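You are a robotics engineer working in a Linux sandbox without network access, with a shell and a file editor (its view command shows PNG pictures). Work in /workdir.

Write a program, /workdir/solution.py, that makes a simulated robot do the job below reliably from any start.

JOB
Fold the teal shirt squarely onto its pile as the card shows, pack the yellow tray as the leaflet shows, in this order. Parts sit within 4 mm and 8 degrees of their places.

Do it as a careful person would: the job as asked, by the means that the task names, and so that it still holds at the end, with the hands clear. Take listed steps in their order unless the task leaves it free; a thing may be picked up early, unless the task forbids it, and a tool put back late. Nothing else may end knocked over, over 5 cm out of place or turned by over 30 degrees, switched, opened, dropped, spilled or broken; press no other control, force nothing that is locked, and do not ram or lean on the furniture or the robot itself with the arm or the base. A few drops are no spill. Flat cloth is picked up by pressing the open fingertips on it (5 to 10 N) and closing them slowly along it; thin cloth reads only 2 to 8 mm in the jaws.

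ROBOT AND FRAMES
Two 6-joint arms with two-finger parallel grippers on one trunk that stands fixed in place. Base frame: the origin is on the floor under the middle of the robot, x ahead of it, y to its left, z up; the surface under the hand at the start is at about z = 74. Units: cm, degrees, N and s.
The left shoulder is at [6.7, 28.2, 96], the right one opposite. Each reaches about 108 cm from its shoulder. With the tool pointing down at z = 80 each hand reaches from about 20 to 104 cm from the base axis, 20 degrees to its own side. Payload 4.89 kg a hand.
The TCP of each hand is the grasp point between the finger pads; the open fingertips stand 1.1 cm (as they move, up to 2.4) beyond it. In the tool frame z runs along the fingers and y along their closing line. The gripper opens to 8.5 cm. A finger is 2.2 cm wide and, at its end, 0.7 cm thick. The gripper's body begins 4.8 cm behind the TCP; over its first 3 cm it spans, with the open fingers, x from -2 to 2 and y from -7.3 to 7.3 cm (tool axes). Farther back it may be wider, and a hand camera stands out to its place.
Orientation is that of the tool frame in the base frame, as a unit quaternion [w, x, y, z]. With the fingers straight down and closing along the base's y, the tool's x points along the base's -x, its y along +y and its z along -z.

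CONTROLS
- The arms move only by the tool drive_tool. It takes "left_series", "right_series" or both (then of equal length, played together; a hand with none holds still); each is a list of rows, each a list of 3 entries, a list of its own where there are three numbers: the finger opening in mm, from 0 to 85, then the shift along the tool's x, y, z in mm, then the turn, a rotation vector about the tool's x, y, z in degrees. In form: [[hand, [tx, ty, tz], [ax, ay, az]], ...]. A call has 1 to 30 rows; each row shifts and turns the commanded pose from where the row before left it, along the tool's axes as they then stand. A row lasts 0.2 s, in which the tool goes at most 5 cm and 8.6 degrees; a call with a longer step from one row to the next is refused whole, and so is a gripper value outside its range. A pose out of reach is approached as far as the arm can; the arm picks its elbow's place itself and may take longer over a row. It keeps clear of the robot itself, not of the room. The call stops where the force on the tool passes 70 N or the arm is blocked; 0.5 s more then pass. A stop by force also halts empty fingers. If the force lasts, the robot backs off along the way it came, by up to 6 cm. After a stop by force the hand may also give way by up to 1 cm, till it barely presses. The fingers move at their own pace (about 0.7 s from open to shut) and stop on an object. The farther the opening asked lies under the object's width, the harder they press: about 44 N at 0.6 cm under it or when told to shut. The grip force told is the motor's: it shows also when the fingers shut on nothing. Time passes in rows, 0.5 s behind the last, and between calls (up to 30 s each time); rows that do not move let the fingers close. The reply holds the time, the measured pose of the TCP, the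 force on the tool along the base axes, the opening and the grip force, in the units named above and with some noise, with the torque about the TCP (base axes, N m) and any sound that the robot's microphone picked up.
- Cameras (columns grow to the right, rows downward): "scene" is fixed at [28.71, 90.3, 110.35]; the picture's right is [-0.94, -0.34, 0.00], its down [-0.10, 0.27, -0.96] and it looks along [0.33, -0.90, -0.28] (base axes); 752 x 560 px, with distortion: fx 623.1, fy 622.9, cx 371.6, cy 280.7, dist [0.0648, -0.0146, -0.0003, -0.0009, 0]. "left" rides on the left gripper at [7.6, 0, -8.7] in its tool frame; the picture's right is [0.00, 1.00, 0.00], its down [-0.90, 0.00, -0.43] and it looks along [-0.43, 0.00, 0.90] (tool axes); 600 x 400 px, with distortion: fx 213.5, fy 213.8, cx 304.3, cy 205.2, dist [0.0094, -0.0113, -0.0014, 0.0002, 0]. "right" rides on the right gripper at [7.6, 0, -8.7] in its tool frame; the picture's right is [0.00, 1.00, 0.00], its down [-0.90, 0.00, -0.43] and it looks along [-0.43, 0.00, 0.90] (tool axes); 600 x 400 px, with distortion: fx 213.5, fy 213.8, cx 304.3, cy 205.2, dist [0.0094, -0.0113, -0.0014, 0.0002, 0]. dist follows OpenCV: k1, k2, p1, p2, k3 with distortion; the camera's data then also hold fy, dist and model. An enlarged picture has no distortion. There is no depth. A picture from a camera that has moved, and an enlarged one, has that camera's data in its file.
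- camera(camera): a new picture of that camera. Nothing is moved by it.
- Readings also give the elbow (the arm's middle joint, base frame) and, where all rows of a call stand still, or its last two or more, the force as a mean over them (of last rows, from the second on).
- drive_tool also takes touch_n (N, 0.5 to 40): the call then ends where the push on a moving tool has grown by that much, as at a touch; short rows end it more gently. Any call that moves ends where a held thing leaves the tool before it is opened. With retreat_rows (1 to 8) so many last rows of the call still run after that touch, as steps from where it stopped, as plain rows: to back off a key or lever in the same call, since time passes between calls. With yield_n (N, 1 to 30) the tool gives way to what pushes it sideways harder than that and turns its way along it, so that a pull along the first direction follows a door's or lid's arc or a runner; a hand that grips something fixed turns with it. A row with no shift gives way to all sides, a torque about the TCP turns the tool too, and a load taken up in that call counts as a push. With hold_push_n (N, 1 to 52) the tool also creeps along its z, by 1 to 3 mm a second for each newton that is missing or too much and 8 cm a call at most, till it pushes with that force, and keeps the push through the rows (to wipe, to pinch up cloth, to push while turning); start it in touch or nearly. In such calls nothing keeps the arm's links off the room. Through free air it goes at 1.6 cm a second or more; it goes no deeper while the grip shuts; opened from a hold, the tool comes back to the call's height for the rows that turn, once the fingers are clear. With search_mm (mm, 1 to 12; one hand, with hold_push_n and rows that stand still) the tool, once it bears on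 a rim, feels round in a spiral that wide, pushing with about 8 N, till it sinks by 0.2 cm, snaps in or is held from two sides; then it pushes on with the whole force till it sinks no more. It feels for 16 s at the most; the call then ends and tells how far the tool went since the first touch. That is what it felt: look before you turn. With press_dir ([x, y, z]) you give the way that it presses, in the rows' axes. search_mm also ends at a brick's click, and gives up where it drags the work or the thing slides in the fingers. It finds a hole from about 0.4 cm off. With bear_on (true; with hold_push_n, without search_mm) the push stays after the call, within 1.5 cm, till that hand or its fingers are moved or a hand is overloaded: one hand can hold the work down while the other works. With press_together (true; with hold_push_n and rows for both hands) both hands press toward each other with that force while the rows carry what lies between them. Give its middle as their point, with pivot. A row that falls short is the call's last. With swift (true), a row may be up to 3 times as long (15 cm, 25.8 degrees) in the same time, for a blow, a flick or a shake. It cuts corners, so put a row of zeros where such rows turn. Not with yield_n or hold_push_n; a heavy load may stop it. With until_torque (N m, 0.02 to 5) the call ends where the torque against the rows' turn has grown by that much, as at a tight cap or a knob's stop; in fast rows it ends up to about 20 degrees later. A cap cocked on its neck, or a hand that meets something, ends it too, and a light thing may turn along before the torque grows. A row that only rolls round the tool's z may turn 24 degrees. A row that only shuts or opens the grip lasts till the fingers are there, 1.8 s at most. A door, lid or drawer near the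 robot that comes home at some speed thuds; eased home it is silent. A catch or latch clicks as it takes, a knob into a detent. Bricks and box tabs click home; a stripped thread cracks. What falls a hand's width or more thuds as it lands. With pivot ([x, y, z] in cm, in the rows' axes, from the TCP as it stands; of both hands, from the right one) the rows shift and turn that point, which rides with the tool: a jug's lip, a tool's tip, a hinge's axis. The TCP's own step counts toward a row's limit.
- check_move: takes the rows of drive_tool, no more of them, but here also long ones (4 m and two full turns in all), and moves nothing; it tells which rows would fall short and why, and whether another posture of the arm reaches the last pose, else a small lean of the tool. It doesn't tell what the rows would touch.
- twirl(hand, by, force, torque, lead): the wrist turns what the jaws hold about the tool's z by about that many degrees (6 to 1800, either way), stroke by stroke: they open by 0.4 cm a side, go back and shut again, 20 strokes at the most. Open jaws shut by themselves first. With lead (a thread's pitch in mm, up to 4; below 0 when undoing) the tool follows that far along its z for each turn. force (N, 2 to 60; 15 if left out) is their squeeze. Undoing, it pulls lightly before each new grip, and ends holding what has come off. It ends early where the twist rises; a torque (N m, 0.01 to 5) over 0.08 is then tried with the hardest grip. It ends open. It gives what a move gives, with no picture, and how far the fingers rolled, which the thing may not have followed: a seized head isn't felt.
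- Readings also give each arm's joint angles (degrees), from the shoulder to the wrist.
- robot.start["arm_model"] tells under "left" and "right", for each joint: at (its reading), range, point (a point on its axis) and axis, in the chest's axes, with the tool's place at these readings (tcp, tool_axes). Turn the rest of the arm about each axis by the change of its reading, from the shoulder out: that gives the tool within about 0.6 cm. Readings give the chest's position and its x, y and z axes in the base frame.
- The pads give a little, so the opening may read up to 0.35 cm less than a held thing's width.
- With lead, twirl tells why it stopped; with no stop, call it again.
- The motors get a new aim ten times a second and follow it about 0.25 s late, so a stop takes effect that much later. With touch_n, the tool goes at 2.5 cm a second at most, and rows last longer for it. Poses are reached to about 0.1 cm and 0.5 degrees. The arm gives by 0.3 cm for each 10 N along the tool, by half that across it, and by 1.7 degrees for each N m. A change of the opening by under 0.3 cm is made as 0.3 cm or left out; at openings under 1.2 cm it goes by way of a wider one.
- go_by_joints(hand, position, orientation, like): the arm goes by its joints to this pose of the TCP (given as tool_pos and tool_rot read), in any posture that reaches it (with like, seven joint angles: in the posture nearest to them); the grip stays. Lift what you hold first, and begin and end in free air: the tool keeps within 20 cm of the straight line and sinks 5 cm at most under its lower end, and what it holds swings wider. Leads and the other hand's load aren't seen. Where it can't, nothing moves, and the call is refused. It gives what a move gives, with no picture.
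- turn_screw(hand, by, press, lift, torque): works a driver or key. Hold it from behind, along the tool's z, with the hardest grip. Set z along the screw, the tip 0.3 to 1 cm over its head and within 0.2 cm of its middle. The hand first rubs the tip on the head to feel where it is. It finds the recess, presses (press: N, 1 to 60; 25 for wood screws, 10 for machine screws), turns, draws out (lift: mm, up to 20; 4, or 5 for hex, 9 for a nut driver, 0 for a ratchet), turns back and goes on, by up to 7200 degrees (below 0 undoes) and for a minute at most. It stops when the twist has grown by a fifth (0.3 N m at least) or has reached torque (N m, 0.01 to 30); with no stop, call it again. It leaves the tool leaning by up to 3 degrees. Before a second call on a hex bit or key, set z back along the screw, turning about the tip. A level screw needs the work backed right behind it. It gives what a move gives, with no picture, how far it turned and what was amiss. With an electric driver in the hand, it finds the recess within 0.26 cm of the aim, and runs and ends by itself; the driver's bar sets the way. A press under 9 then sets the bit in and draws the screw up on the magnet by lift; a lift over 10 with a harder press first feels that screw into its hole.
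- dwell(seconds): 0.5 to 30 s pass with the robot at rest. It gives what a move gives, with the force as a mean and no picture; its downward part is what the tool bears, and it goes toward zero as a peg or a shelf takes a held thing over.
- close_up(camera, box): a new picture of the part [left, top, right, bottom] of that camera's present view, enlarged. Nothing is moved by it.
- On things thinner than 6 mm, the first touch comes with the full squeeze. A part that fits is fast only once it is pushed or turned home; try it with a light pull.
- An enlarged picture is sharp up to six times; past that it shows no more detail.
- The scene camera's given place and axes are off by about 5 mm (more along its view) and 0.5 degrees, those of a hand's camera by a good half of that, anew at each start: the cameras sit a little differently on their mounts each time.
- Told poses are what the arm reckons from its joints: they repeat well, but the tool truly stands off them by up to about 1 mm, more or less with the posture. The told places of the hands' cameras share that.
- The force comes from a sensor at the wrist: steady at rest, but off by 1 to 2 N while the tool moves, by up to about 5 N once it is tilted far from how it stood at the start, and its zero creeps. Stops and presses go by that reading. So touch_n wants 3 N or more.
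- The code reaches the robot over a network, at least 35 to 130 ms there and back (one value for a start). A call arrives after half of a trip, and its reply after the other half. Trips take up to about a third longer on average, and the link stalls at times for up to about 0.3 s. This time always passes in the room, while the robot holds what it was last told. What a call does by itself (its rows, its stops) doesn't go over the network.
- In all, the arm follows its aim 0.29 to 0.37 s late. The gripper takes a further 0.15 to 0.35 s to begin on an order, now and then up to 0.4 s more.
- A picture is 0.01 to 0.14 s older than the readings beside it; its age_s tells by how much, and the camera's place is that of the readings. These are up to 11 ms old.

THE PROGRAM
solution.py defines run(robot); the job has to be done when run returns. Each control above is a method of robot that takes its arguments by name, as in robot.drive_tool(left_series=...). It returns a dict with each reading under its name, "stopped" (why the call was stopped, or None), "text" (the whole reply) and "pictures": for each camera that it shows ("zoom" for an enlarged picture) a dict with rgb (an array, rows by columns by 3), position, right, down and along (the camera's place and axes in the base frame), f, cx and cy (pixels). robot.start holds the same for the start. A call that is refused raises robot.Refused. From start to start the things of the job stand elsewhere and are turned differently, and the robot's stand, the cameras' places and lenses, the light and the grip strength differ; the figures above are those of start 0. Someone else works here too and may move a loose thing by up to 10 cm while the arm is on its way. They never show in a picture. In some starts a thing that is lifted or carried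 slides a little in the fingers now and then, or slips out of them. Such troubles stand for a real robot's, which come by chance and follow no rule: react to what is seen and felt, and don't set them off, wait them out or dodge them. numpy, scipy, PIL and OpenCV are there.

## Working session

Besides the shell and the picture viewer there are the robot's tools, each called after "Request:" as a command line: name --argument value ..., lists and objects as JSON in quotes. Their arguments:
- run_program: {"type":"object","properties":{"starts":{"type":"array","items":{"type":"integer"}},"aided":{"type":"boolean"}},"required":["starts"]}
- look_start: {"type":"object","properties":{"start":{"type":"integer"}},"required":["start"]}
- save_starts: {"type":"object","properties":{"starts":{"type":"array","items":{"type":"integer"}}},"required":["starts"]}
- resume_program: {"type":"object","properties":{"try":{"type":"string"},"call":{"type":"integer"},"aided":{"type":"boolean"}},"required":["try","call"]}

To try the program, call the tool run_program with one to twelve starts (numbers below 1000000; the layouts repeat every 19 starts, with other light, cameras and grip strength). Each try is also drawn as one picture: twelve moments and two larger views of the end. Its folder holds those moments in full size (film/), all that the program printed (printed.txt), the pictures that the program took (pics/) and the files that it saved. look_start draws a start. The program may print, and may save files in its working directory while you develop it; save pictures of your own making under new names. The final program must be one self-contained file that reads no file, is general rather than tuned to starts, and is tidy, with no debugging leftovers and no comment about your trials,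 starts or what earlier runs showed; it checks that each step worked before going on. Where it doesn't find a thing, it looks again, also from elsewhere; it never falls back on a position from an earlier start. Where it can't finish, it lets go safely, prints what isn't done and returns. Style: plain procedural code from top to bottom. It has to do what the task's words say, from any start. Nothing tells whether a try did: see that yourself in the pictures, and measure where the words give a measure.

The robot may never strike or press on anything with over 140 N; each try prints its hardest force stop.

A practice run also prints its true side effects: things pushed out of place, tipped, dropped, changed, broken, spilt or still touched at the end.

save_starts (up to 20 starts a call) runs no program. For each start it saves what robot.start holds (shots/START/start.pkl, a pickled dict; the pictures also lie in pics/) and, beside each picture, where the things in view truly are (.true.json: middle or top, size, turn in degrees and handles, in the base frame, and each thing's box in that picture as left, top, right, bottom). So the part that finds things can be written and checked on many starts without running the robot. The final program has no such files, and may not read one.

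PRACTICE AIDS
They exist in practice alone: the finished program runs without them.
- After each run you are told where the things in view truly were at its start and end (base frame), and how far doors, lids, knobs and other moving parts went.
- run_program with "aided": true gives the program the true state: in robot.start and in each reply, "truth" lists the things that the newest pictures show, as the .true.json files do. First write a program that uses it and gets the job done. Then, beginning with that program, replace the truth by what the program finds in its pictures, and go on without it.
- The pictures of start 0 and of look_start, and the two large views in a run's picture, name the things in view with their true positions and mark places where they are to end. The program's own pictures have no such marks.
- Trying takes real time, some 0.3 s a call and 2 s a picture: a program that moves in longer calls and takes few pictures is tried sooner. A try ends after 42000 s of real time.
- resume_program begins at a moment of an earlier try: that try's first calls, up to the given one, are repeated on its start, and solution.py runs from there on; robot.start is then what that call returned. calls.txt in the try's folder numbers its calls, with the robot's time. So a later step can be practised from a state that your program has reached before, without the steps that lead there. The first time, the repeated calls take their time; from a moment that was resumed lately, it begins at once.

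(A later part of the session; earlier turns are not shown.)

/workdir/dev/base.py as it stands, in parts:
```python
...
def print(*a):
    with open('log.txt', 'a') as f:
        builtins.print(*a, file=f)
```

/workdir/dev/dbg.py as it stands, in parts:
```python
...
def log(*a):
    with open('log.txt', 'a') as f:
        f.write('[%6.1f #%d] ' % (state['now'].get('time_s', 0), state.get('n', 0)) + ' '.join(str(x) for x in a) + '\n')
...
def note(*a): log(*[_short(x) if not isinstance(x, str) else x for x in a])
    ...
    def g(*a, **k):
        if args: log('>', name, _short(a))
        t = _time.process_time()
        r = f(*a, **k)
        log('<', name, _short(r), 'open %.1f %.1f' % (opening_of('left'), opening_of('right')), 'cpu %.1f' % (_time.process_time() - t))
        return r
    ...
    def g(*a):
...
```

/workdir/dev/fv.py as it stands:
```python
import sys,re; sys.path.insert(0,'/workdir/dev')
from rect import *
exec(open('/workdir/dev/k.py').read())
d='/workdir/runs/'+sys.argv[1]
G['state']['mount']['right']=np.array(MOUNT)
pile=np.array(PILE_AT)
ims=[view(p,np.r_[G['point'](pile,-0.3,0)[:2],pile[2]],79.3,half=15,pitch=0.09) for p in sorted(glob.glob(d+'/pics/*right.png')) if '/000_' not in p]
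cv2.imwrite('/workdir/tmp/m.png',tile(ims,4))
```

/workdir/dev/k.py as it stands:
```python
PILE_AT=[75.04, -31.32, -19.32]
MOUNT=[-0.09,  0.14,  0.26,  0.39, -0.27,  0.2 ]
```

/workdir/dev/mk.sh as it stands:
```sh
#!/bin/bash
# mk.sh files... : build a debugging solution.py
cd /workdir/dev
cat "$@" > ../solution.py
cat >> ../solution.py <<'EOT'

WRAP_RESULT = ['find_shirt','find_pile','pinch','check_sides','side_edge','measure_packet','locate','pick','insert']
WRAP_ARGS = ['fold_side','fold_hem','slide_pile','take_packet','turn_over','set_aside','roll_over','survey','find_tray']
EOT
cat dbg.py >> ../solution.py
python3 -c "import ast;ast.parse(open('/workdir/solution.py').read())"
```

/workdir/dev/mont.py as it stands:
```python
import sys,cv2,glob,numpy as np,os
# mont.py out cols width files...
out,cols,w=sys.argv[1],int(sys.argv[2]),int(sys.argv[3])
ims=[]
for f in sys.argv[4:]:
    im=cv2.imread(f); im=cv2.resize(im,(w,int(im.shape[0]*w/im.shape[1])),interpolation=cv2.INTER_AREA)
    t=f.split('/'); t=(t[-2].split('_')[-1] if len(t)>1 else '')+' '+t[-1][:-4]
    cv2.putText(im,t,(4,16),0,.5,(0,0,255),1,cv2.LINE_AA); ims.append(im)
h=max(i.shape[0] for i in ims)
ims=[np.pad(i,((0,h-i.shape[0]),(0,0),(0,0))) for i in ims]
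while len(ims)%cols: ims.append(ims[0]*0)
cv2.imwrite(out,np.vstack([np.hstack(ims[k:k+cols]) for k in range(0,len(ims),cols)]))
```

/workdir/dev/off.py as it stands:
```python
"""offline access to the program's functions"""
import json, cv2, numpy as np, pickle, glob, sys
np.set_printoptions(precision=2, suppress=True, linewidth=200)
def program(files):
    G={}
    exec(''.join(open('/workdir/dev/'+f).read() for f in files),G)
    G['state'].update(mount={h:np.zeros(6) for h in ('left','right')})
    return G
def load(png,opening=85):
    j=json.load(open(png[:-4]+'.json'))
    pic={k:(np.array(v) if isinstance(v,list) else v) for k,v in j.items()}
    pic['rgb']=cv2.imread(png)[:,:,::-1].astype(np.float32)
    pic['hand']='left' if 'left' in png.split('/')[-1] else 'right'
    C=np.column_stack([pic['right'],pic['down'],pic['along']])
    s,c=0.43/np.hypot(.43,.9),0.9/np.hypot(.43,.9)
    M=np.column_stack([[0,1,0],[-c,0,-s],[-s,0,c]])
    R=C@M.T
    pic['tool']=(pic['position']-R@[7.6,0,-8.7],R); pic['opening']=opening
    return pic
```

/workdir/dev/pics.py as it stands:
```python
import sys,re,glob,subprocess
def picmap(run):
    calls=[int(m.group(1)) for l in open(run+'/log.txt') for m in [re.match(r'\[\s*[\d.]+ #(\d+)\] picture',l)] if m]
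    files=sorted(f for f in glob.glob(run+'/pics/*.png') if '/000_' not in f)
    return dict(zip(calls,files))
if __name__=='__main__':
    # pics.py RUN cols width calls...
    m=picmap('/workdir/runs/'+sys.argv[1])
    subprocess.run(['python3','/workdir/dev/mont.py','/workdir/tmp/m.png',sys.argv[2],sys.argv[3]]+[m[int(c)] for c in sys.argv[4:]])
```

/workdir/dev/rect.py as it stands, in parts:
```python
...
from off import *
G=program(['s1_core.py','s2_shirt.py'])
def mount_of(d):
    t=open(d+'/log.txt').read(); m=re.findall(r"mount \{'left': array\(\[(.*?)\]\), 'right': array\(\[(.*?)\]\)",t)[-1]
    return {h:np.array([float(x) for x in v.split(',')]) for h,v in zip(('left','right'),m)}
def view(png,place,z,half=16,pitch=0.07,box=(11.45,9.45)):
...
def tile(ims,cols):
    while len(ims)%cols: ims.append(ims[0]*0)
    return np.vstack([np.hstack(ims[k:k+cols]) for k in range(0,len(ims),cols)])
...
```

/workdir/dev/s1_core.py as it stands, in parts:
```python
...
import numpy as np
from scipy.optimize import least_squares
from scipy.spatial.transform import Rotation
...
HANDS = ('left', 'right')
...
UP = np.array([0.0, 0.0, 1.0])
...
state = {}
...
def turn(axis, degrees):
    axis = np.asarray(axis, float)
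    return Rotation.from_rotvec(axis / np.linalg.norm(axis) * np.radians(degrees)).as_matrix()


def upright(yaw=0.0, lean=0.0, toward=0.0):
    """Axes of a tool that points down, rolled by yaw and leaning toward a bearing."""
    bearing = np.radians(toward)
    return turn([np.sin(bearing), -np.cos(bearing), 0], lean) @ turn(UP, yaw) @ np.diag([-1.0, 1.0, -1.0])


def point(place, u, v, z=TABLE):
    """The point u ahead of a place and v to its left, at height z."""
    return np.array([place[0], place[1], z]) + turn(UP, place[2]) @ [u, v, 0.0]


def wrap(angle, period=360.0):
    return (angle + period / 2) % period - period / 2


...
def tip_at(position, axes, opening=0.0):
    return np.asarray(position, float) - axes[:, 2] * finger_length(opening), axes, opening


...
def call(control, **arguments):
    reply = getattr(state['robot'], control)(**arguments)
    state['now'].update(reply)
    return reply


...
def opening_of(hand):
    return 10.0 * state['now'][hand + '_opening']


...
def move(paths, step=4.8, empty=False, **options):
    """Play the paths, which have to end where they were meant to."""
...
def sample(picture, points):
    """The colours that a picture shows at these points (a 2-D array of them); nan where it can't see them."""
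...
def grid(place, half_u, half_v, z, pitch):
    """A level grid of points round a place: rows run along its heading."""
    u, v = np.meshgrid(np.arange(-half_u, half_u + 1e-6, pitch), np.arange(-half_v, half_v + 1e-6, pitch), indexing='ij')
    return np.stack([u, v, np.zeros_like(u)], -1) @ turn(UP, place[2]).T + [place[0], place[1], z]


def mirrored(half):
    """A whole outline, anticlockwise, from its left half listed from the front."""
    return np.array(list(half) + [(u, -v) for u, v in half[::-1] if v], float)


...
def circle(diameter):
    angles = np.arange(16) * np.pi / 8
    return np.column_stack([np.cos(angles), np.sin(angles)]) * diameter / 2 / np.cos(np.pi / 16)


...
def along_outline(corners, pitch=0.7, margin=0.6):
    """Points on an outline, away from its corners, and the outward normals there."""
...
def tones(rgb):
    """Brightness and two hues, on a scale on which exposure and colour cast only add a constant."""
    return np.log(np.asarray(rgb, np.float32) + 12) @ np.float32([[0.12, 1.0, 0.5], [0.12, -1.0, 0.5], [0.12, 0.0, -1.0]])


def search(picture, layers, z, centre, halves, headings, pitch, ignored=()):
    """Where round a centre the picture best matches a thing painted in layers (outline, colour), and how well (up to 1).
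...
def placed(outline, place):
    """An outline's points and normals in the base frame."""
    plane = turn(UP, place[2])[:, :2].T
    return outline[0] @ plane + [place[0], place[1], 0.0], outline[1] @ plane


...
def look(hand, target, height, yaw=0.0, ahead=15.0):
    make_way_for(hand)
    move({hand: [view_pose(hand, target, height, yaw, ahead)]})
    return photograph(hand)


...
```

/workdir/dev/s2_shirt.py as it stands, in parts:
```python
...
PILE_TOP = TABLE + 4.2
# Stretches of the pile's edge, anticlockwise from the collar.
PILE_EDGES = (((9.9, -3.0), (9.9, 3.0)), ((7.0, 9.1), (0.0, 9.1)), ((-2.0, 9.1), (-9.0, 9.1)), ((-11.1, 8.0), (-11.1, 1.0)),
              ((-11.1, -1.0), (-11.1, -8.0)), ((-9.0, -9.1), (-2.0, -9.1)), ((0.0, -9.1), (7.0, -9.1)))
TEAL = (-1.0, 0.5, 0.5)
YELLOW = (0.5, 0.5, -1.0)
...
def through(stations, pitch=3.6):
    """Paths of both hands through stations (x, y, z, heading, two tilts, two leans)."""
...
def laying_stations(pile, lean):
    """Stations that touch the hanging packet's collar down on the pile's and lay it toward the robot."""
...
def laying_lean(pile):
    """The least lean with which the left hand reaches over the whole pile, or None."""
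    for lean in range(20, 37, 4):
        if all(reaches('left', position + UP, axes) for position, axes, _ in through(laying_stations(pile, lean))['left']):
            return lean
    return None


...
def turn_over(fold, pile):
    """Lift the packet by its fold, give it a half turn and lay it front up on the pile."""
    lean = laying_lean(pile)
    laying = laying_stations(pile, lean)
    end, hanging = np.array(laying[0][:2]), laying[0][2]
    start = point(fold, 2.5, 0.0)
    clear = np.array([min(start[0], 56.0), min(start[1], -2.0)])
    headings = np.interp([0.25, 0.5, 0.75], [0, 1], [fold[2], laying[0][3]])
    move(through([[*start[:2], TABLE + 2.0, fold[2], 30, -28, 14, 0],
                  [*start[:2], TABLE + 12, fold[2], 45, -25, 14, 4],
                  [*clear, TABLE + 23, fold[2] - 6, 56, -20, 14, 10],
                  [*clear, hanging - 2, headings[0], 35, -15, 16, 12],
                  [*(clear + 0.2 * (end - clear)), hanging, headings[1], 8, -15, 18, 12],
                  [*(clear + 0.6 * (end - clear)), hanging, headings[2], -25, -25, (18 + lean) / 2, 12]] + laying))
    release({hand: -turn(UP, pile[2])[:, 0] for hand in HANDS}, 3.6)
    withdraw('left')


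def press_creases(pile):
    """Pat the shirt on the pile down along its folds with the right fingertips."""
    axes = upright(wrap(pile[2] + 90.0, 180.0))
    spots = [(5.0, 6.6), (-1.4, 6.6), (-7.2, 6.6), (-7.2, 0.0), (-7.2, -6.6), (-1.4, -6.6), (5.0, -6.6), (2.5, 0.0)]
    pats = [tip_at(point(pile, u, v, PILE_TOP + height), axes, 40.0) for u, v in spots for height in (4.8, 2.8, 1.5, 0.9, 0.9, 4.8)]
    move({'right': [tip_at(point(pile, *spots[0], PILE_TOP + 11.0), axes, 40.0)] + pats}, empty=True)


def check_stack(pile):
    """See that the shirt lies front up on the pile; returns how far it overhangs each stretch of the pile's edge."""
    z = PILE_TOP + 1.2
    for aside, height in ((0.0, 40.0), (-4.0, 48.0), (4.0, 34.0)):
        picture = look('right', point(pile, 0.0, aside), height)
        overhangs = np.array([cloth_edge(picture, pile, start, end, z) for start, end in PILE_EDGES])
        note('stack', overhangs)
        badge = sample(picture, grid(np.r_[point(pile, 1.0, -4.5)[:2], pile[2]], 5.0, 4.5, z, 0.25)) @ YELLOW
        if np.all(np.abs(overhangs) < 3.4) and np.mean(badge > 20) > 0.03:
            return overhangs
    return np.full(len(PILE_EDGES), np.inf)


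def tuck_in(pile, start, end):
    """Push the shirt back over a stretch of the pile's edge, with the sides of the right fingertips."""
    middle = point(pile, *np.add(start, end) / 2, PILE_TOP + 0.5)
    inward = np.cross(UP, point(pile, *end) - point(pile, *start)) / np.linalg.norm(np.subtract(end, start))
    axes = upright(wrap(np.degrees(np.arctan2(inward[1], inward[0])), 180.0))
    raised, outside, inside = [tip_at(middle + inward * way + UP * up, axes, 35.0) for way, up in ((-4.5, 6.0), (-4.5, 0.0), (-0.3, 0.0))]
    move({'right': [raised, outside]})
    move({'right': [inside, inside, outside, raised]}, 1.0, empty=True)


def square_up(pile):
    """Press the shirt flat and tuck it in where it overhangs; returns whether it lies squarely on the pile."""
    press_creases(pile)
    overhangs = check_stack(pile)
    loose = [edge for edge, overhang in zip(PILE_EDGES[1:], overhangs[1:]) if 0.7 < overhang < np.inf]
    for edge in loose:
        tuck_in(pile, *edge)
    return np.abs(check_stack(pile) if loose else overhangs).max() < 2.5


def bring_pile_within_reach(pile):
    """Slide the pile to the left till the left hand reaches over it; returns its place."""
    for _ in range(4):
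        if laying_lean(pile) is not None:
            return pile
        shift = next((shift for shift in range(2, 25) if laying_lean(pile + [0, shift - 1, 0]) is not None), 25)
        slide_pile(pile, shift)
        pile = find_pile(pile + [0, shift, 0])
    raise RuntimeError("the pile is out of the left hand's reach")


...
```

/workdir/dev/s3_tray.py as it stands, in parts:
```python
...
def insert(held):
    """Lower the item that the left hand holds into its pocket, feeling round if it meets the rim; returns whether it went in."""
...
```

Request:
resume_program --try "030_start264" --call 107

```text
start 264: the program ran to its end; ended at 254 s after 2 calls; force stops 0; side effects: none; picture: runs/032_start264/film.png
truly, at the start (base frame, cm): teal sports shirt middle [79.7, -9.3, 74.2], its own corners (two of the hem, then the upper outer ends) [[57.0, -26.5, 74.2], [56.2, 6.8, 74.2], [90.5, 16.2, 74.3], [91.8, -34.3, 74.3]], the middle of its top edge [100.0, -8.8, 74.2], 100% lying open; sports tray middle [68.3, 40.0, 74.6], turned 147.0 degrees; sock roll middle [77.5, 14.1, 75.7], turned -70.0 degrees; wristband middle [88.2, 47.0, 75.6], turned -159.0 degrees; pin tin middle [87.0, 36.9, 75.3], turned -91.0 degrees; swim cap box middle [93.1, 23.7, 75.3], turned -61.0 degrees; lace packet middle [103.9, -57.3, 75.2], turned 37.0 degrees; whistle box middle [98.3, -43.3, 75.3], turned -121.0 degrees
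truly, at the end (base frame, cm): teal sports shirt middle [70.5, -51.7, 79.4], its own corners (two of the hem, then the upper outer ends) [[80.2, -46.2, 78.7], [78.0, -56.4, 78.5], [74.6, -47.5, 79.6], [75.3, -56.5, 80.1]], the middle of its top edge [82.3, -49.8, 78.3], 28% lying open; sports tray middle [68.3, 40.0, 74.6], turned 147.0 degrees; sock roll middle [77.5, 14.1, 75.7], turned -70.0 degrees; wristband middle [88.2, 47.0, 75.6], turned -159.0 degrees; pin tin middle [87.0, 36.9, 75.3], turned -91.0 degrees; swim cap box middle [93.1, 23.7, 75.3], turned -61.0 degrees; lace packet middle [103.9, -57.3, 75.2], turned 37.0 degrees; whistle box middle [98.3, -43.3, 75.3], turned -121.0 degrees; folded sports shirt middle [71.3, -51.7, 77.1], turned -84.0 degrees; folded sports shirt middle [71.2, -50.9, 75.0], turned -84.0 degrees
```

```bash
cd /workdir; r=$(ls runs | tail -1); cat runs/$r/log.txt | cut -c1-200
```

```text
[ 252.4 #1] NOTE stopped in row 3 (right hand): the held thing left the tool; the commanded pose is now the []
[ 253.6 #2] [-0.03  4.05 14.01]
[ 253.6 #2] mount {'left': array([0., 0., 0., 0., 0., 0.]), 'right': array([0., 0., 0., 0., 0., 0.])}
```

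```bash
cd /workdir; cat > dev/zoom.py <<'EOF'
import sys,re; sys.path.insert(0,'/workdir/dev')
from rect import *
from pics import picmap
ims=[]
for r in sys.argv[1:]:
    d='/workdir/runs/'+r; t=open(d+'/log.txt').read(); pm=picmap(d); G['state']['mount']=mount_of(d)
    m=re.search(r'> turn_over \(\[(.*?)\], \[(.*?)\]\)',t); fold,pile=[np.array(g.split(),float) for g in m.groups()]
    c=re.findall(r'#(\d+)\] < measure_packet',t)[0]
    ims.append(view(pm[int(c)],np.r_[G['point'](fold,11,0)[:2],fold[2]],75.3,half=13,pitch=0.065))
    c=re.findall(r'#(\d+)\] stack',t)[0]
    ims.append(view(pm[int(c)],np.r_[G['point'](pile,-0.3,0)[:2],pile[2]],79.3,half=13,pitch=0.065))
cv2.imwrite('/workdir/tmp/m.png',tile(ims[0::2]+ims[1::2],len(ims)//2))
EOF
python3 dev/zoom.py 030_start251 030_start248 029_start252 029_start264
```

```text
(no output)
```

View /workdir/tmp/m.png

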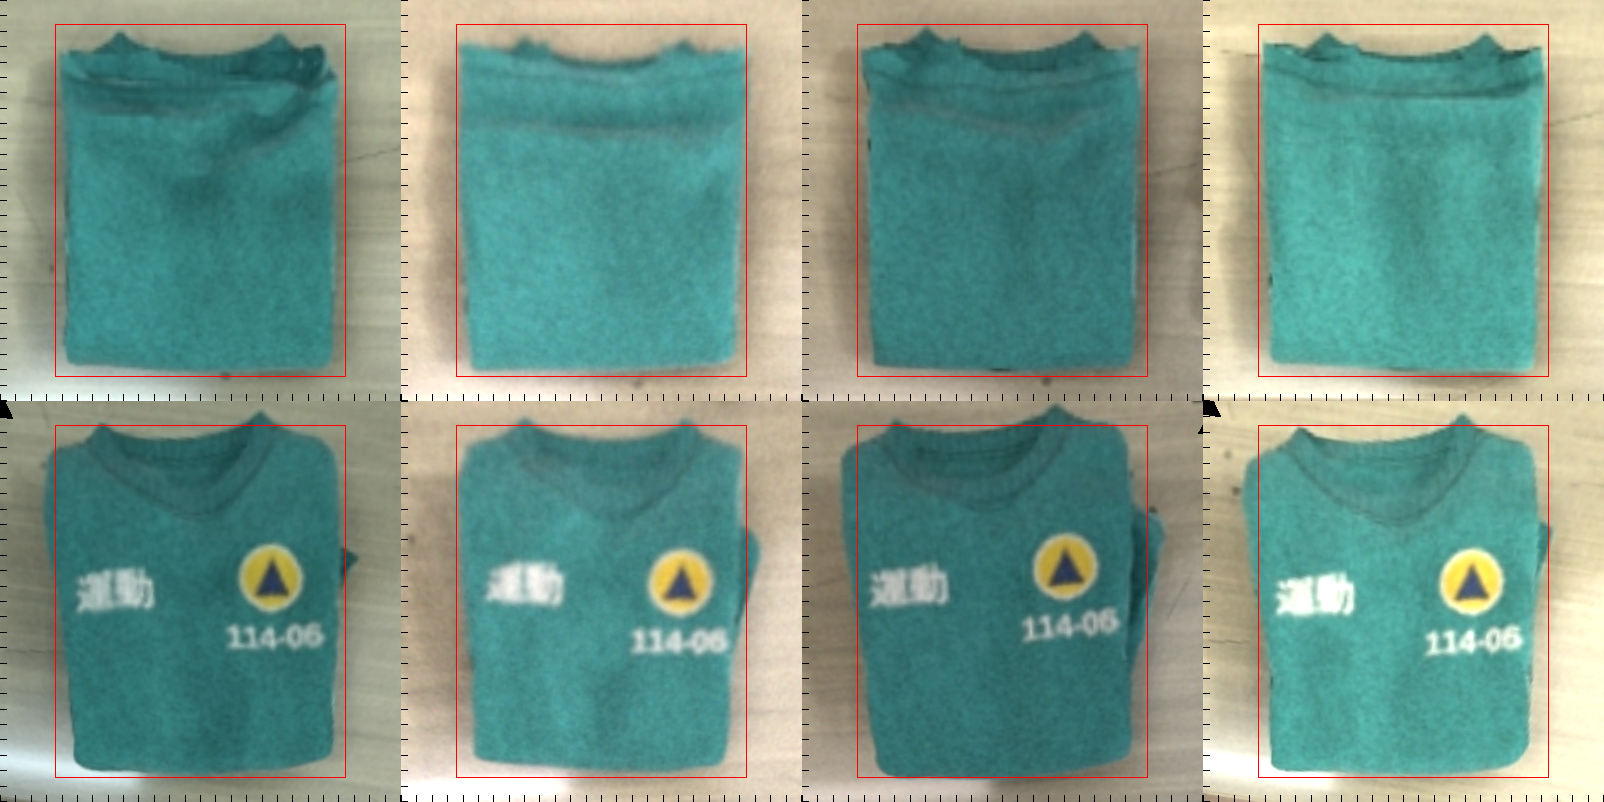

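```bash
cd /workdir/dev; python3 - <<'EOF'
s=open('s2_shirt.py').read()
a=s.index('def check_stack(pile):'); b=s.index('def bring_pile_within_reach')
s=s[:a]+'''def check_stack(pile):
    """How far the shirt on the pile overhangs each point of the pile's rim; None unless it lies there front up."""
    z = PILE_TOP + 1.0
    points, normals = placed(along_outline(PILE_RIM, 0.5, 1.0), pile)
    steps = np.arange(-3.0, 4.0, 0.1)
    for aside, height in ((0.0, 40.0), (-4.0, 48.0), (4.0, 34.0)):
        picture = look('right', point(pile, 0.0, aside), height)
        profiles = sample(picture, points[:, None] + normals[:, None] * steps[:, None] + UP * z) @ TEAL
        cloth, table = np.nanmedian(profiles[:, 0]), np.nanmedian(profiles[:, -1])
        overhangs = median_filter(steps[0] + 0.1 * np.cumprod(profiles > table + 0.4 * (cloth - table), 1).sum(1), 3)
        badge = sample(picture, grid(np.r_[point(pile, 1.0, -4.5)[:2], pile[2]], 5.0, 4.5, z, 0.25)) @ YELLOW
        note('stack', np.array([part.max() for part in np.array_split(overhangs, 8)]), overhangs.min(), np.mean(badge > 20))
        if np.isfinite(profiles).mean() > 0.97 and np.mean(badge > 20) > 0.03:
            return overhangs
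    return None


def tuck_in(spot, inward):
    """Push the shirt back over a spot on the pile's rim, with the sides of the right fingertips."""
    axes = upright(wrap(np.degrees(np.arctan2(inward[1], inward[0])), 180.0))
    raised, outside, inside = [tip_at(spot + inward * way + UP * (PILE_TOP + up), axes, 12.0)
                               for way, up in ((-4.5, 6.0), (-4.5, 0.5), (-0.3, 0.5))]
    move({'right': [raised, outside]})
    move({'right': [inside, inside, outside]}, 1.0, empty=True)
    move({'right': [raised]}, empty=True)


def square_up(pile):
    """Press the shirt flat and tuck it in where it overhangs, save at the collar; returns whether it lies squarely."""
    press_creases(pile)
    points, normals = placed(along_outline(PILE_RIM, 0.5, 1.0), pile)
    collar = normals @ turn(UP, pile[2])[:, 0] > 0.5
    for allowed in (0.6, 0.9, np.inf):
        overhangs = check_stack(pile)
        if overhangs is None:
            return False
        loose = np.where(collar, 0.0, overhangs)
        if loose.max() < allowed:
            return overhangs.max() < 2.5
        while loose.max() >= allowed:
            worst = gaussian_filter1d(loose, 1.0).argmax() if loose.max() < 0 else loose.argmax()
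            tuck_in(points[worst], -normals[worst])
            loose[np.linalg.norm(points - points[worst], axis=1) < 2.6] = 0.0


'''.replace("gaussian_filter1d(loose, 1.0).argmax() if loose.max() < 0 else ","")+s[b:]
a=s.index('# Stretches of the pile'); b=s.index('TEAL = (')
s=s[:a]+'''PILE_RIM = mirrored([(10.9, 5.2), (9.0, 9.1), (-11.1, 9.1)])
'''+s[b:]
open('s2_shirt.py','w').write(s)
s=open('s1_core.py').read()
s=s.replace('from scipy.optimize','from scipy.ndimage import median_filter\nfrom scipy.optimize')
open('s1_core.py','w').write(s)
EOF
cat > ov.py <<'EOF'
import sys,re; sys.path.insert(0,'/workdir/dev')
from rect import *
from pics import picmap
ims=[]; G['note']=lambda *a: print('   ',*[np.round(x,2) for x in a[1:]])
for r in sys.argv[1:]:
  for d in sorted(glob.glob('/workdir/runs/'+r+'*')):
    t=open(d+'/log.txt').read(); pm=picmap(d); G['state']['mount']=mount_of(d)
    m=re.search(r'> turn_over \(\[(.*?)\], \[(.*?)\]\)',t); fold,pile=[np.array(g.split(),float) for g in m.groups()]
    c=re.findall(r'#(\d+)\] stack',t)[0]
    G['look']=lambda *a,**k: load(pm[int(c)])
    print(d.split('/')[-1],end=''); o=G['check_stack'](pile)
    im=view(pm[int(c)],pile,79.2,half=14,pitch=0.09,box=None); n=im.shape[0]
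    p,nn=G['along_outline'](G['PILE_RIM'],0.5,1.0)
    for q,k,x in zip(p,nn,o):
        for w,col in ((q,(255,0,0)),(q+k*x,(0,0,255))):
            cv2.circle(im,(int(round(n-1-(w[1]+14)/0.09)),int(round(n-1-(w[0]+14)/0.09))),1,col,-1)
    ims.append(im)
cv2.imwrite('/workdir/tmp/m.png',tile(ims,6))
EOF
python3 ov.py 029 030
```

```text
029_start247    [ 0.8  0.3  0.8  0.9  0.7 -0.4  0.3  0.1] -3.0 0.11
029_start252    [1.5 1.  0.8 0.8 0.4 1.  1.5 1.5] -3.0 0.11
029_start254    [1.1 0.4 0.3 0.8 0.8 0.3 0.8 0.4] -3.0 0.13
029_start257    [ 0.8  0.  -0.3  0.1  0.1 -0.2  0.2  0.2] -3.0 0.12
029_start261    [ 1.4  0.  -0.2  0.1  0.2  0.8  1.3  0.8] -3.0 0.12
029_start264    [ 1.5  0.9  0.4  0.6  0.5 -0.4  0.6  0.6] -3.0 0.14
030_start248    [ 0.5 -0.1  0.   0.4  0.4  0.2  1.1  0. ] -3.0 0.11
030_start251    [1.2 0.6 0.6 0.6 0.3 0.  0.6 0.8] -3.0 0.11
030_start253    [0.8 0.3 0.6 0.7 0.5 0.  0.8 0.5] -3.0 0.12
030_start260    [ 0.6 -0.2  0.3  0.5  0.2  0.1  0.9  0.7] -3.0 0.12
030_start262    [ 0.7 -0.3 -0.1  0.   0.  -0.3  1.2  0.9] -3.0 0.13
030_start264    [ 1.5  0.1  0.   0.1 -0.1  0.   1.5  1.2] -3.0 0.12
```

View /workdir/tmp/m.png

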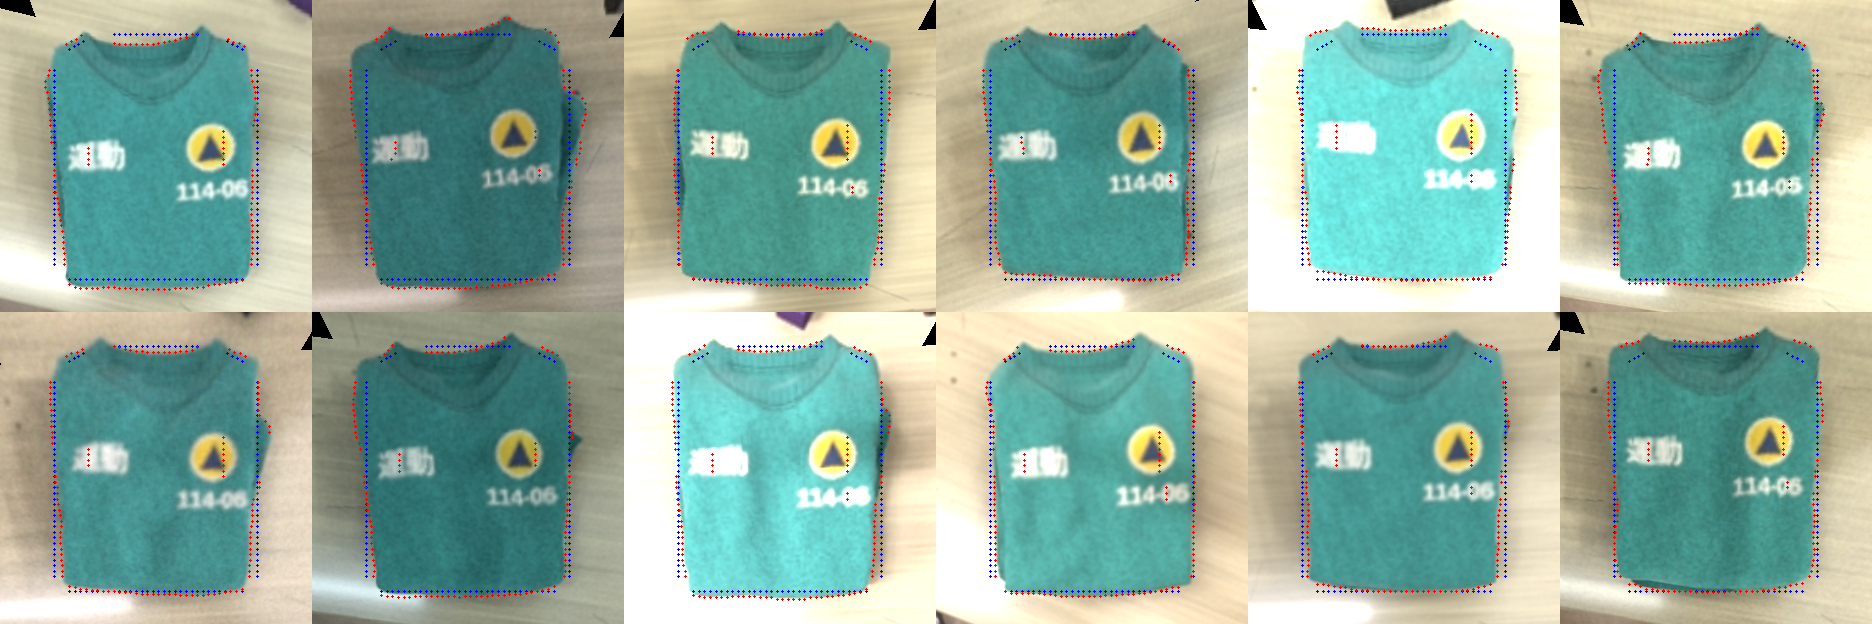

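```bash
cd /workdir/dev; python3 - <<'EOF'
s=open('s2_shirt.py').read()
a=s.index("        profiles = sample(picture, points[:, None] + normals[:, None] * steps"); b=s.index("        badge = sample(")
s=s[:a]+'''        hues = tones(sample(picture, points[:, None] + normals[:, None] * steps[:, None] + UP * z))[..., 1]
        cloth, table = np.nanmedian(hues[:, 0]), np.nanmedian(hues[:, -1])
        overhangs = np.where(hues < table + 0.33 * (cloth - table), steps, steps[0]).max(1)
'''+s[b:]
s=s.replace("np.isfinite(profiles).mean() > 0.97","np.isfinite(hues).mean() > 0.97")
open('s2_shirt.py','w').write(s)
s=open('s1_core.py').read()
s=s.replace('from scipy.ndimage import median_filter\n','')
open('s1_core.py','w').write(s)
EOF
python3 ov.py 029 030
```

```text
029_start247    [ 0.7  0.2  0.6  0.8  0.5 -0.4  0.2  0.4] -1.1 0.11
029_start252    [1.4 0.8 0.6 0.7 0.3 0.9 1.4 1.4] -0.8 0.11
029_start254    [1.  0.2 0.2 0.6 0.7 0.5 0.8 0.2] -0.9 0.13
029_start257    [ 0.7  0.1 -0.4  0.   0.  -0.3  0.   0.2] -1.0 0.12
029_start261    [ 1.4 -0.1 -0.3  0.   0.1  0.7  1.2  0.7] -1.0 0.12
029_start264    [ 1.4  0.7  0.2  0.5  0.3 -0.1  0.5  0.9] -1.1 0.14
030_start248    [ 0.5  0.  -0.2  0.3  0.3  0.8  1.2 -0.1] -1.0 0.11
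030_start251    [1.1 0.5 0.2 0.5 0.2 0.5 1.  1. ] -0.9 0.11
030_start253    [0.7 0.2 0.4 0.6 0.4 0.4 0.8 0.5] -1.0 0.12
030_start260    [ 0.4 -0.3  0.2  0.4  0.1  0.1  0.7  0.7] -0.9 0.12
030_start262    [ 0.6 -0.1 -0.3 -0.1 -0.1 -0.3  1.   0.8] -0.9 0.13
030_start264    [ 1.5  0.2 -0.1  0.  -0.2  0.1  1.4  1.1] -1.1 0.12
```

View /workdir/tmp/m.png

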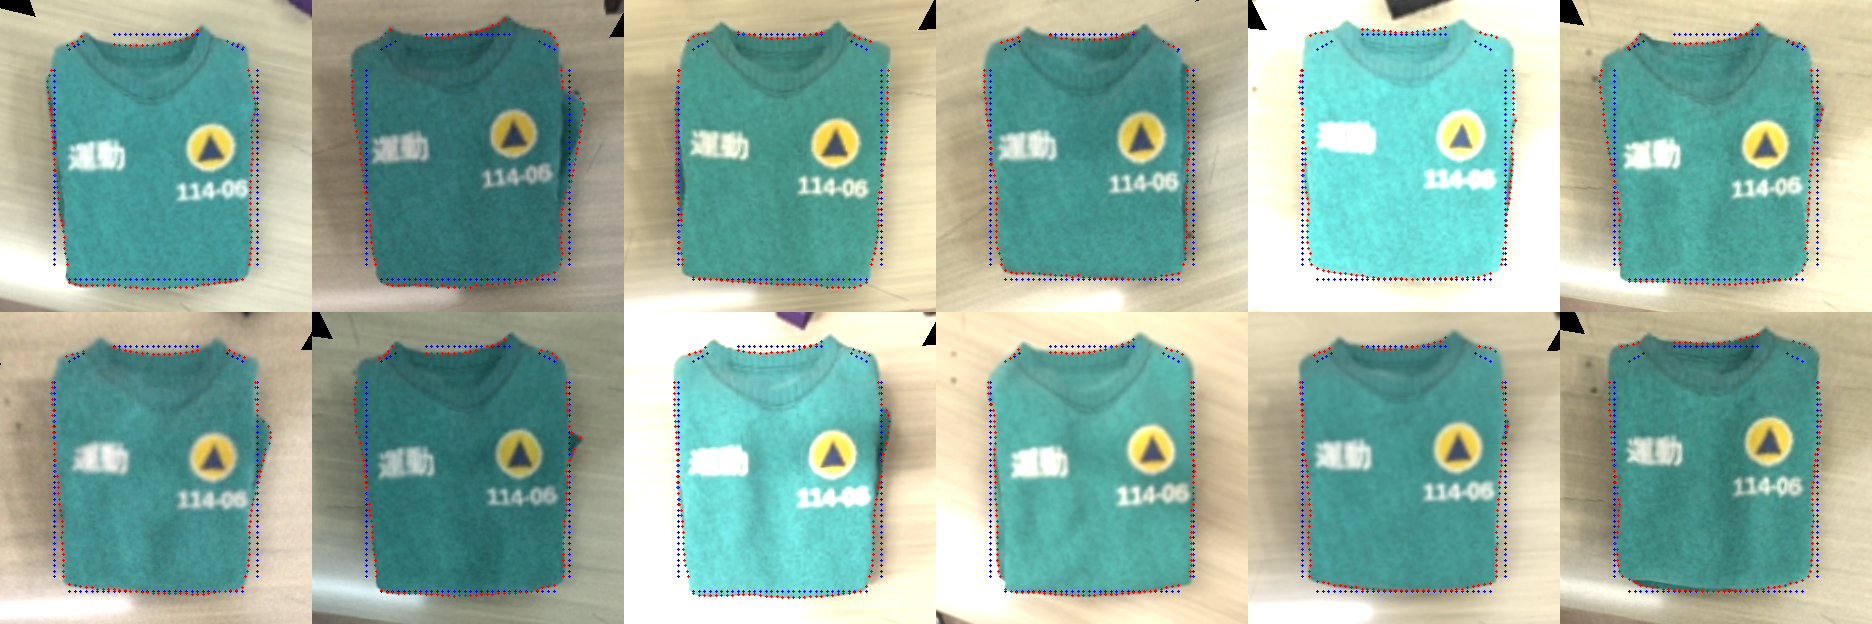

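```bash
cd /workdir/dev; python3 - <<'EOF'
s=open('s2_shirt.py').read()
s=s.replace('''(18 + lean) / 2, 12]] + laying))
''','''(18 + lean) / 2, 12], laying[0]]))
    call('dwell', seconds=2.0)
    move(through(laying))
''')
open('s2_shirt.py','w').write(s)
EOF
cat > t_turn.py <<'EOF'


def run(robot):
    state.update(robot=robot, now=dict(robot.start), grip={hand: 0.0 for hand in HANDS},
                 mount={hand: np.zeros(6) for hand in HANDS}, things={}, packed=[])
    state['mount']['right'] = np.array(MOUNT)
    pile = np.array(PILE_AT)
    turn_over(np.array(FOLD_AT), pile)
    note('square', square_up(pile))
EOF
cat > mkturn.py <<'EOF'
import sys,re,subprocess
d=f'/workdir/runs/{sys.argv[1]}'
t=open(d+'/log.txt').read()
m=re.search(r'#(\d+)\] > turn_over \(\[(.*?)\], \[(.*?)\]\)',t)
mt=re.findall(r"'right': array\(\[(.*?)\]\)",t)[-1]
open('/workdir/dev/k.py','w').write(f"FOLD_AT={[float(x) for x in m.group(2).split()]}\nPILE_AT={[float(x) for x in m.group(3).split()]}\nMOUNT=[{mt}]\n")
subprocess.run("./mk.sh s1_core.py s2_shirt.py t_turn.py k.py",shell=True,cwd='/workdir/dev')
print('call',m.group(1))
EOF
python3 mkturn.py 029_start252
```

```text
call 110
```

Request:
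resume_program --try "029_start252" --call 110 --aided true

```text
start 252: the program ran to its end; ended at 316 s after 28 calls; force stops 0; side effects: sk pile was pushed out of place; picture: runs/033_start252/film.png
truly, at the start (base frame, cm): teal sports shirt middle [82.4, -15.0, 74.2], its own corners (two of the hem, then the upper outer ends) [[59.2, -31.7, 74.2], [59.3, 1.6, 74.2], [93.9, 10.2, 74.3], [93.9, -40.3, 74.3]], the middle of its top edge [102.7, -15.0, 74.2], 100% lying open; sports tray middle [67.2, 20.6, 74.6], turned -98.0 degrees; sock roll middle [83.8, 41.2, 75.7], turned -29.0 degrees; wristband middle [95.2, 29.1, 75.6], turned -161.0 degrees; pin tin middle [89.1, 14.2, 75.3], turned 31.0 degrees; swim cap box middle [86.5, 24.7, 75.3], turned -16.0 degrees; lace packet middle [94.3, -49.1, 75.2], turned 137.0 degrees; whistle box middle [100.0, -40.6, 75.3], turned -150.0 degrees; folded sports shirt middle [71.6, -51.7, 77.1], turned -95.0 degrees; folded sports shirt middle [71.5, -51.8, 75.0], turned -97.0 degrees
truly, at the end (base frame, cm): teal sports shirt middle [70.6, -39.4, 79.4], its own corners (two of the hem, then the upper outer ends) [[78.9, -35.6, 78.4], [77.8, -46.3, 78.3], [75.6, -36.2, 79.6], [75.5, -44.1, 79.3]], the middle of its top edge [82.7, -38.5, 78.3], 28% lying open; sports tray middle [67.2, 20.6, 74.6], turned -98.0 degrees; sock roll middle [83.8, 41.2, 75.7], turned -29.0 degrees; wristband middle [95.2, 29.1, 75.6], turned -161.0 degrees; pin tin middle [84.5, 15.1, 75.3], turned 31.0 degrees; swim cap box middle [86.5, 24.7, 75.3], turned -16.0 degrees; lace packet middle [94.3, -49.1, 75.2], turned 137.0 degrees; whistle box middle [100.0, -40.6, 75.3], turned -150.0 degrees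; folded sports shirt middle [71.5, -39.9, 77.1], turned -93.0 degrees; folded sports shirt middle [71.4, -39.8, 75.0], turned -94.0 degrees
```

```bash
cd /workdir; r=$(ls runs | tail -1); echo $r; grep -v "picture" runs/$r/log.txt | cut -c1-260; python3 dev/fv.py $r
```

```text
033_start252
[ 236.0 #0] > turn_over ([ 60.68 -14.41   1.78], [ 71.12 -39.67  -3.69])
[ 258.4 #6] < turn_over None open 85.2 24.0 cpu 0.2
[ 279.5 #11] stack [ 1.5  0.7  0.3  0.3 -0.2  0.6  1.3  1.5] -1.30 0.11
[ 279.5 #11] SHIRT check_stack top 3.0 mid [-0.9, 0.5, 1.1] corners [[9.3, 10.8, 0.2], [11.3, -7.1, 0.5], [-11.2, 8.0, 2.0], [-9.7, -8.1, 0.6]] own [[6.8, 5.0, 0.1], [6.4, -6.7, 0.1], [3.9, 3.9, 1.4], [4.3, -4.0, 1.1]] neck [11.0, 2.0, 0.1]
[ 316.1 #28] stack [ 1.1  0.2  0.3  0.4 -0.2  0.1  1.1  1.5] -1.20 0.11
[ 316.1 #28] SHIRT check_stack top 3.1 mid [-0.9, 0.5, 1.2] corners [[10.0, 9.8, 0.8], [11.2, -7.2, 0.4], [-11.2, 8.0, 2.0], [-9.7, -8.1, 0.6]] own [[7.2, 4.7, 0.2], [6.6, -6.1, 0.1], [3.9, 3.9, 1.4], [4.2, -4.0, 1.1]] neck [11.1, 2.0, 0.1]
[ 316.1 #28] square True
[ 316.1 #28] mount {'left': array([0., 0., 0., 0., 0., 0.]), 'right': array([-0.15,  0.32, -0.37,  0.26, -0.19, -0.16])}
```

View /workdir/tmp/m.png

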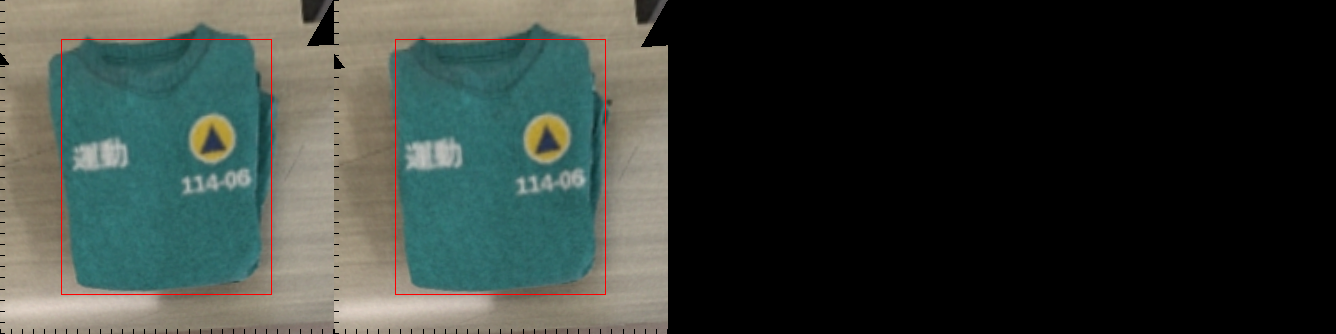

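```bash
cd /workdir; cat > dev/reg.py <<'EOF'
import sys,re,glob,ast,numpy as np
np.set_printoptions(precision=2,suppress=True,linewidth=220)
R=[]
for d in sum([sorted(glob.glob(f'/workdir/runs/{r}_*')) for r in sys.argv[1:]],[]):
    t=open(d+'/log.txt').read()
    def sh(k):
        m=re.findall(r'SHIRT '+k+r' top (\S+) mid (\[.*?\]) corners (\[\[.*?\]\]) own (\[\[.*?\]\]) neck (\[.*?\])',t)
        return [np.array(ast.literal_eval(x)) for x in m[0]] if m else None
    a,b=sh('measure_packet'),sh('check_stack')
    if a is None or b is None: continue
    m=re.search(r'> turn_over \(\[(.*?)\], \[(.*?)\]\)',t); pile=np.array(m.group(2).split(),float); fold=np.array(m.group(1).split(),float)
    op=np.array(re.findall(r'< take_packet None open (\S+) (\S+)',t)[-1],float)
    R.append([b[4][1],b[1][1],b[4][0],op[0],op[1],pile[0],pile[1],pile[2],fold[0],fold[1],a[4][1],a[2][2,0]-a[2][3,0],a[1][0]])
R=np.array(R); names='neck_v mid_v neck_u opL opR px py pyaw fx fy neck0 skew0 mid0'.split()
print(len(R),'mean',R.mean(0)[:3],'sd',R.std(0)[:3])
C=np.corrcoef(R.T)
for k in range(3): print(names[k],{n:round(float(c),2) for n,c in zip(names,C[k])})
print(R[np.argsort(R[:,4])][:,[0,2,3,4,10,11]].T)
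EOF
python3 dev/reg.py 023 025 026 029
```

```text
23 mean [ 0.4   0.14 10.18] sd [0.72 0.23 0.59]
neck_v {'neck_v': 1.0, 'mid_v': 0.82, 'neck_u': 0.02, 'opL': -0.09, 'opR': -0.67, 'px': -0.23, 'py': -0.38, 'pyaw': 0.39, 'fx': -0.21, 'fy': -0.35, 'neck0': -0.37, 'skew0': 0.25, 'mid0': 0.09}
mid_v {'neck_v': 0.82, 'mid_v': 1.0, 'neck_u': 0.1, 'opL': -0.1, 'opR': -0.61, 'px': -0.26, 'py': -0.36, 'pyaw': 0.29, 'fx': -0.14, 'fy': -0.34, 'neck0': -0.47, 'skew0': 0.16, 'mid0': 0.04}
neck_u {'neck_v': 0.02, 'mid_v': 0.1, 'neck_u': 1.0, 'opL': 0.08, 'opR': -0.25, 'px': 0.32, 'py': 0.45, 'pyaw': -0.24, 'fx': 0.36, 'fy': 0.31, 'neck0': -0.26, 'skew0': 0.05, 'mid0': 0.41}
[[ 1.7  0.7  1.4  1.3  1.   0.7 -0.   0.9 -0.3 -0.2  0.9 -0.1  1.4 -0.1  0.2  0.5 -0.5  1.   0.2 -0.9  0.1  0.3 -1. ]
 [10.8 10.3 10.8 10.   9.7 10.7  9.  10.5 10.1 11.2  9.7 10.5  9.9 11.1 10.7 10.3  9.7  9.7  9.3  9.6 10.4  9.4 10.8]
 [ 6.8  6.1  7.2  7.2  6.4  5.9  7.3  4.8  6.3  8.5  6.7  6.7  6.8  7.6  7.   6.1  7.2  7.2  5.9  6.7  6.4  7.2  6.1]
 [ 4.8  5.8  6.   6.1  6.4  6.5  6.6  6.7  6.7  6.7  6.7  6.7  6.8  6.8  7.   7.1  7.2  7.2  7.2  7.2  7.2  7.2  7.7]
 [-0.1  0.4 -0.1 -0.4 -0.  -0.4  0.2  0.1  0.1 -0.3  0.4 -0.2  0.2 -0.2 -0.   0.1  0.2 -0.2  0.4  0.2  0.1 -0.1  0.9]
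 [-0.4 -0.7  0.   0.6  0.2 -0.4  0.3 -0.7 -0.7  0.4  0.1 -0.1  0.2  0.2 -0.3 -1.1 -0.7 -0.6 -1.2 -0.3  0.1 -0.2 -1. ]]
```

```bash
cd /workdir/dev; python3 - <<'EOF'
s=open('s2_shirt.py').read()
s=s.replace('''(18 + lean) / 2, 12], laying[0]]))
    call('dwell', seconds=2.0)
    move(through(laying))
''','''(18 + lean) / 2, 12]] + laying))
''')
s=s.replace('''    """Lift the packet by its fold, give it a half turn and lay it front up on the pile."""
    lean = laying_lean(pile)
    laying = laying_stations(pile, lean)
''','''    """Lift the packet by its fold, give it a half turn and lay it front up on the pile.

    The less cloth the right hand has pinched, the more askew the packet hangs, which the aim allows for.
    """
    skew = np.clip(2.3 * (7.2 - opening_of('right')), -2.0, 6.0)
    for allowance in np.linspace(skew, 0.0, 4):
        aim = np.r_[point(pile, 0.0, -8.0 * np.radians(allowance))[:2], pile[2] - allowance]
        lean = laying_lean(aim)
        if lean is not None:
            break
    laying = laying_stations(aim, lean)
''')
s=s.replace("laying_lean(pile + [0, shift - 1, 0])","laying_lean(pile + [0, shift - 2, 0])").replace("for shift in range(2, 25)","for shift in range(3, 25)")
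open('s2_shirt.py','w').write(s)
EOF
python3 mkturn.py 029_start252; python3 - <<'EOF'
import sys; sys.path.insert(0,'/workdir/dev')
from rect import *
for p in ([71.12,-39.67,-3.69],[75,-31.3,-19.3],[52,-56,13],[70.4,-43.5,9],[56,-50,-6]):
    p=np.array(p); print(p,[G['laying_lean'](np.r_[G['point'](p,0,-8*np.radians(a))[:2],p[2]-a]) for a in (0,2,4,6)])
EOF
```

```text
call 110
[ 71.12 -39.67  -3.69] [24, 28, 36, None]
[ 75.  -31.3 -19.3] [20, None, None, None]
[ 52 -56  13] [36, 36, 36, None]
[ 70.4 -43.5   9. ] [32, 32, 36, None]
[ 56 -50  -6] [24, 24, 28, 28]
```

Request:
resume_program --try "029_start252" --call 110 --aided true

```text
start 252: the program ran to its end; ended at 262 s after 5 calls; force stops 0; side effects: sk pile was pushed out of place; picture: runs/034_start252/film.png
truly, at the start (base frame, cm): teal sports shirt middle [82.4, -15.0, 74.2], its own corners (two of the hem, then the upper outer ends) [[59.2, -31.7, 74.2], [59.3, 1.6, 74.2], [93.9, 10.2, 74.3], [93.9, -40.3, 74.3]], the middle of its top edge [102.7, -15.0, 74.2], 100% lying open; sports tray middle [67.2, 20.6, 74.6], turned -98.0 degrees; sock roll middle [83.8, 41.2, 75.7], turned -29.0 degrees; wristband middle [95.2, 29.1, 75.6], turned -161.0 degrees; pin tin middle [89.1, 14.2, 75.3], turned 31.0 degrees; swim cap box middle [86.5, 24.7, 75.3], turned -16.0 degrees; lace packet middle [94.3, -49.1, 75.2], turned 137.0 degrees; whistle box middle [100.0, -40.6, 75.3], turned -150.0 degrees; folded sports shirt middle [71.6, -51.7, 77.1], turned -95.0 degrees; folded sports shirt middle [71.5, -51.8, 75.0], turned -97.0 degrees
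truly, at the end (base frame, cm): teal sports shirt middle [70.7, -40.1, 79.6], its own corners (two of the hem, then the upper outer ends) [[78.4, -36.9, 78.3], [77.8, -47.3, 78.6], [75.9, -37.5, 80.1], [74.9, -45.7, 80.1]], the middle of its top edge [82.6, -39.8, 78.3], 28% lying open; sports tray middle [67.2, 20.6, 74.6], turned -98.0 degrees; sock roll middle [83.8, 41.2, 75.7], turned -29.0 degrees; wristband middle [95.2, 29.1, 75.6], turned -161.0 degrees; pin tin middle [84.5, 15.1, 75.3], turned 31.0 degrees; swim cap box middle [86.5, 24.7, 75.3], turned -16.0 degrees; lace packet middle [94.3, -49.1, 75.2], turned 137.0 degrees; whistle box middle [100.0, -40.6, 75.3], turned -150.0 degrees; folded sports shirt middle [71.5, -39.9, 77.1], turned -93.0 degrees; folded sports shirt middle [71.4, -39.8, 75.0], turned -94.0 degrees
EXC RuntimeError('the right hand did not arrive (out of reach)')
```

```bash
cd /workdir; r=$(ls runs | tail -1); echo $r; grep -v "picture" runs/$r/log.txt | cut -c1-260; python3 dev/fv.py $r
```

```text
034_start252
[ 236.0 #0] > turn_over ([ 60.68 -14.41   1.78], [ 71.12 -39.67  -3.69])
[ 258.9 #4] < turn_over None open 84.8 24.0 cpu 0.2
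[ 261.9 #5] NOTE  ['right hand out of reach, approached as far as the arm can: row 11 (row 11: joint 6 at its end (1 is at the shoulder); short by 0.5 cm and 4.0 degrees)']
[ 261.9 #5] Traceback (most recent call last):
  File "solution.py", line 885, in run
    _run(robot)
    ~~~~^^^^^^^
  File "solution.py", line 806, in run
    note('square', square_up(pile))
                   ~~~~~~~~~^^^^^^
  File "solution.py", line 734, in square_up
    press_creases(pile)
    ~~~~~~~~~~~~~^^^^^^
  File "solution.py", line 702, in press_creases
    move({'right': [tip_at(point(pile, *spots[0], PILE_TOP + 11.0), axes, 40.0)] + pats}, empty=True)
    ~~~~^^^^^^^^^^^^^^^^^^^^^^^^^^^^^^^^^^^^^^^^^^^^^^^^^^^^^^^^^^^^^^^^^^^^^^^^^^^^^^^^^^^^^^^^^^^^^
  File "solution.py", line 136, in move
    raise RuntimeError(f'the {hand} hand did not arrive ({reply["stopped"] or "out of reach"})')
RuntimeError: the right hand did not arrive (out of reach)

[ 261.9 #5] mount {'left': array([0., 0., 0., 0., 0., 0.]), 'right': array([-0.15,  0.32, -0.37,  0.26, -0.19, -0.16])}Traceback (most recent call last):
  File "/workdir/dev/fv.py", line 8, in <module>
    cv2.imwrite('/workdir/tmp/m.png',tile(ims,4))
                                     ~~~~^^^^^^^
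  File "/workdir/dev/rect.py", line 19, in tile
    return np.vstack([np.hstack(ims[k:k+cols]) for k in range(0,len(ims),cols)])
           ~~~~~~~~~^^^^^^^^^^^^^^^^^^^^^^^^^^^^^^^^^^^^^^^^^^^^^^^^^^^^^^^^^^^^
    return _nx.concatenate(arrs, 0, dtype=dtype, casting=casting)
           ~~~~~~~~~~~~~~~^^^^^^^^^^^^^^^^^^^^^^^^^^^^^^^^^^^^^^^
ValueError: need at least one array to concatenate
```

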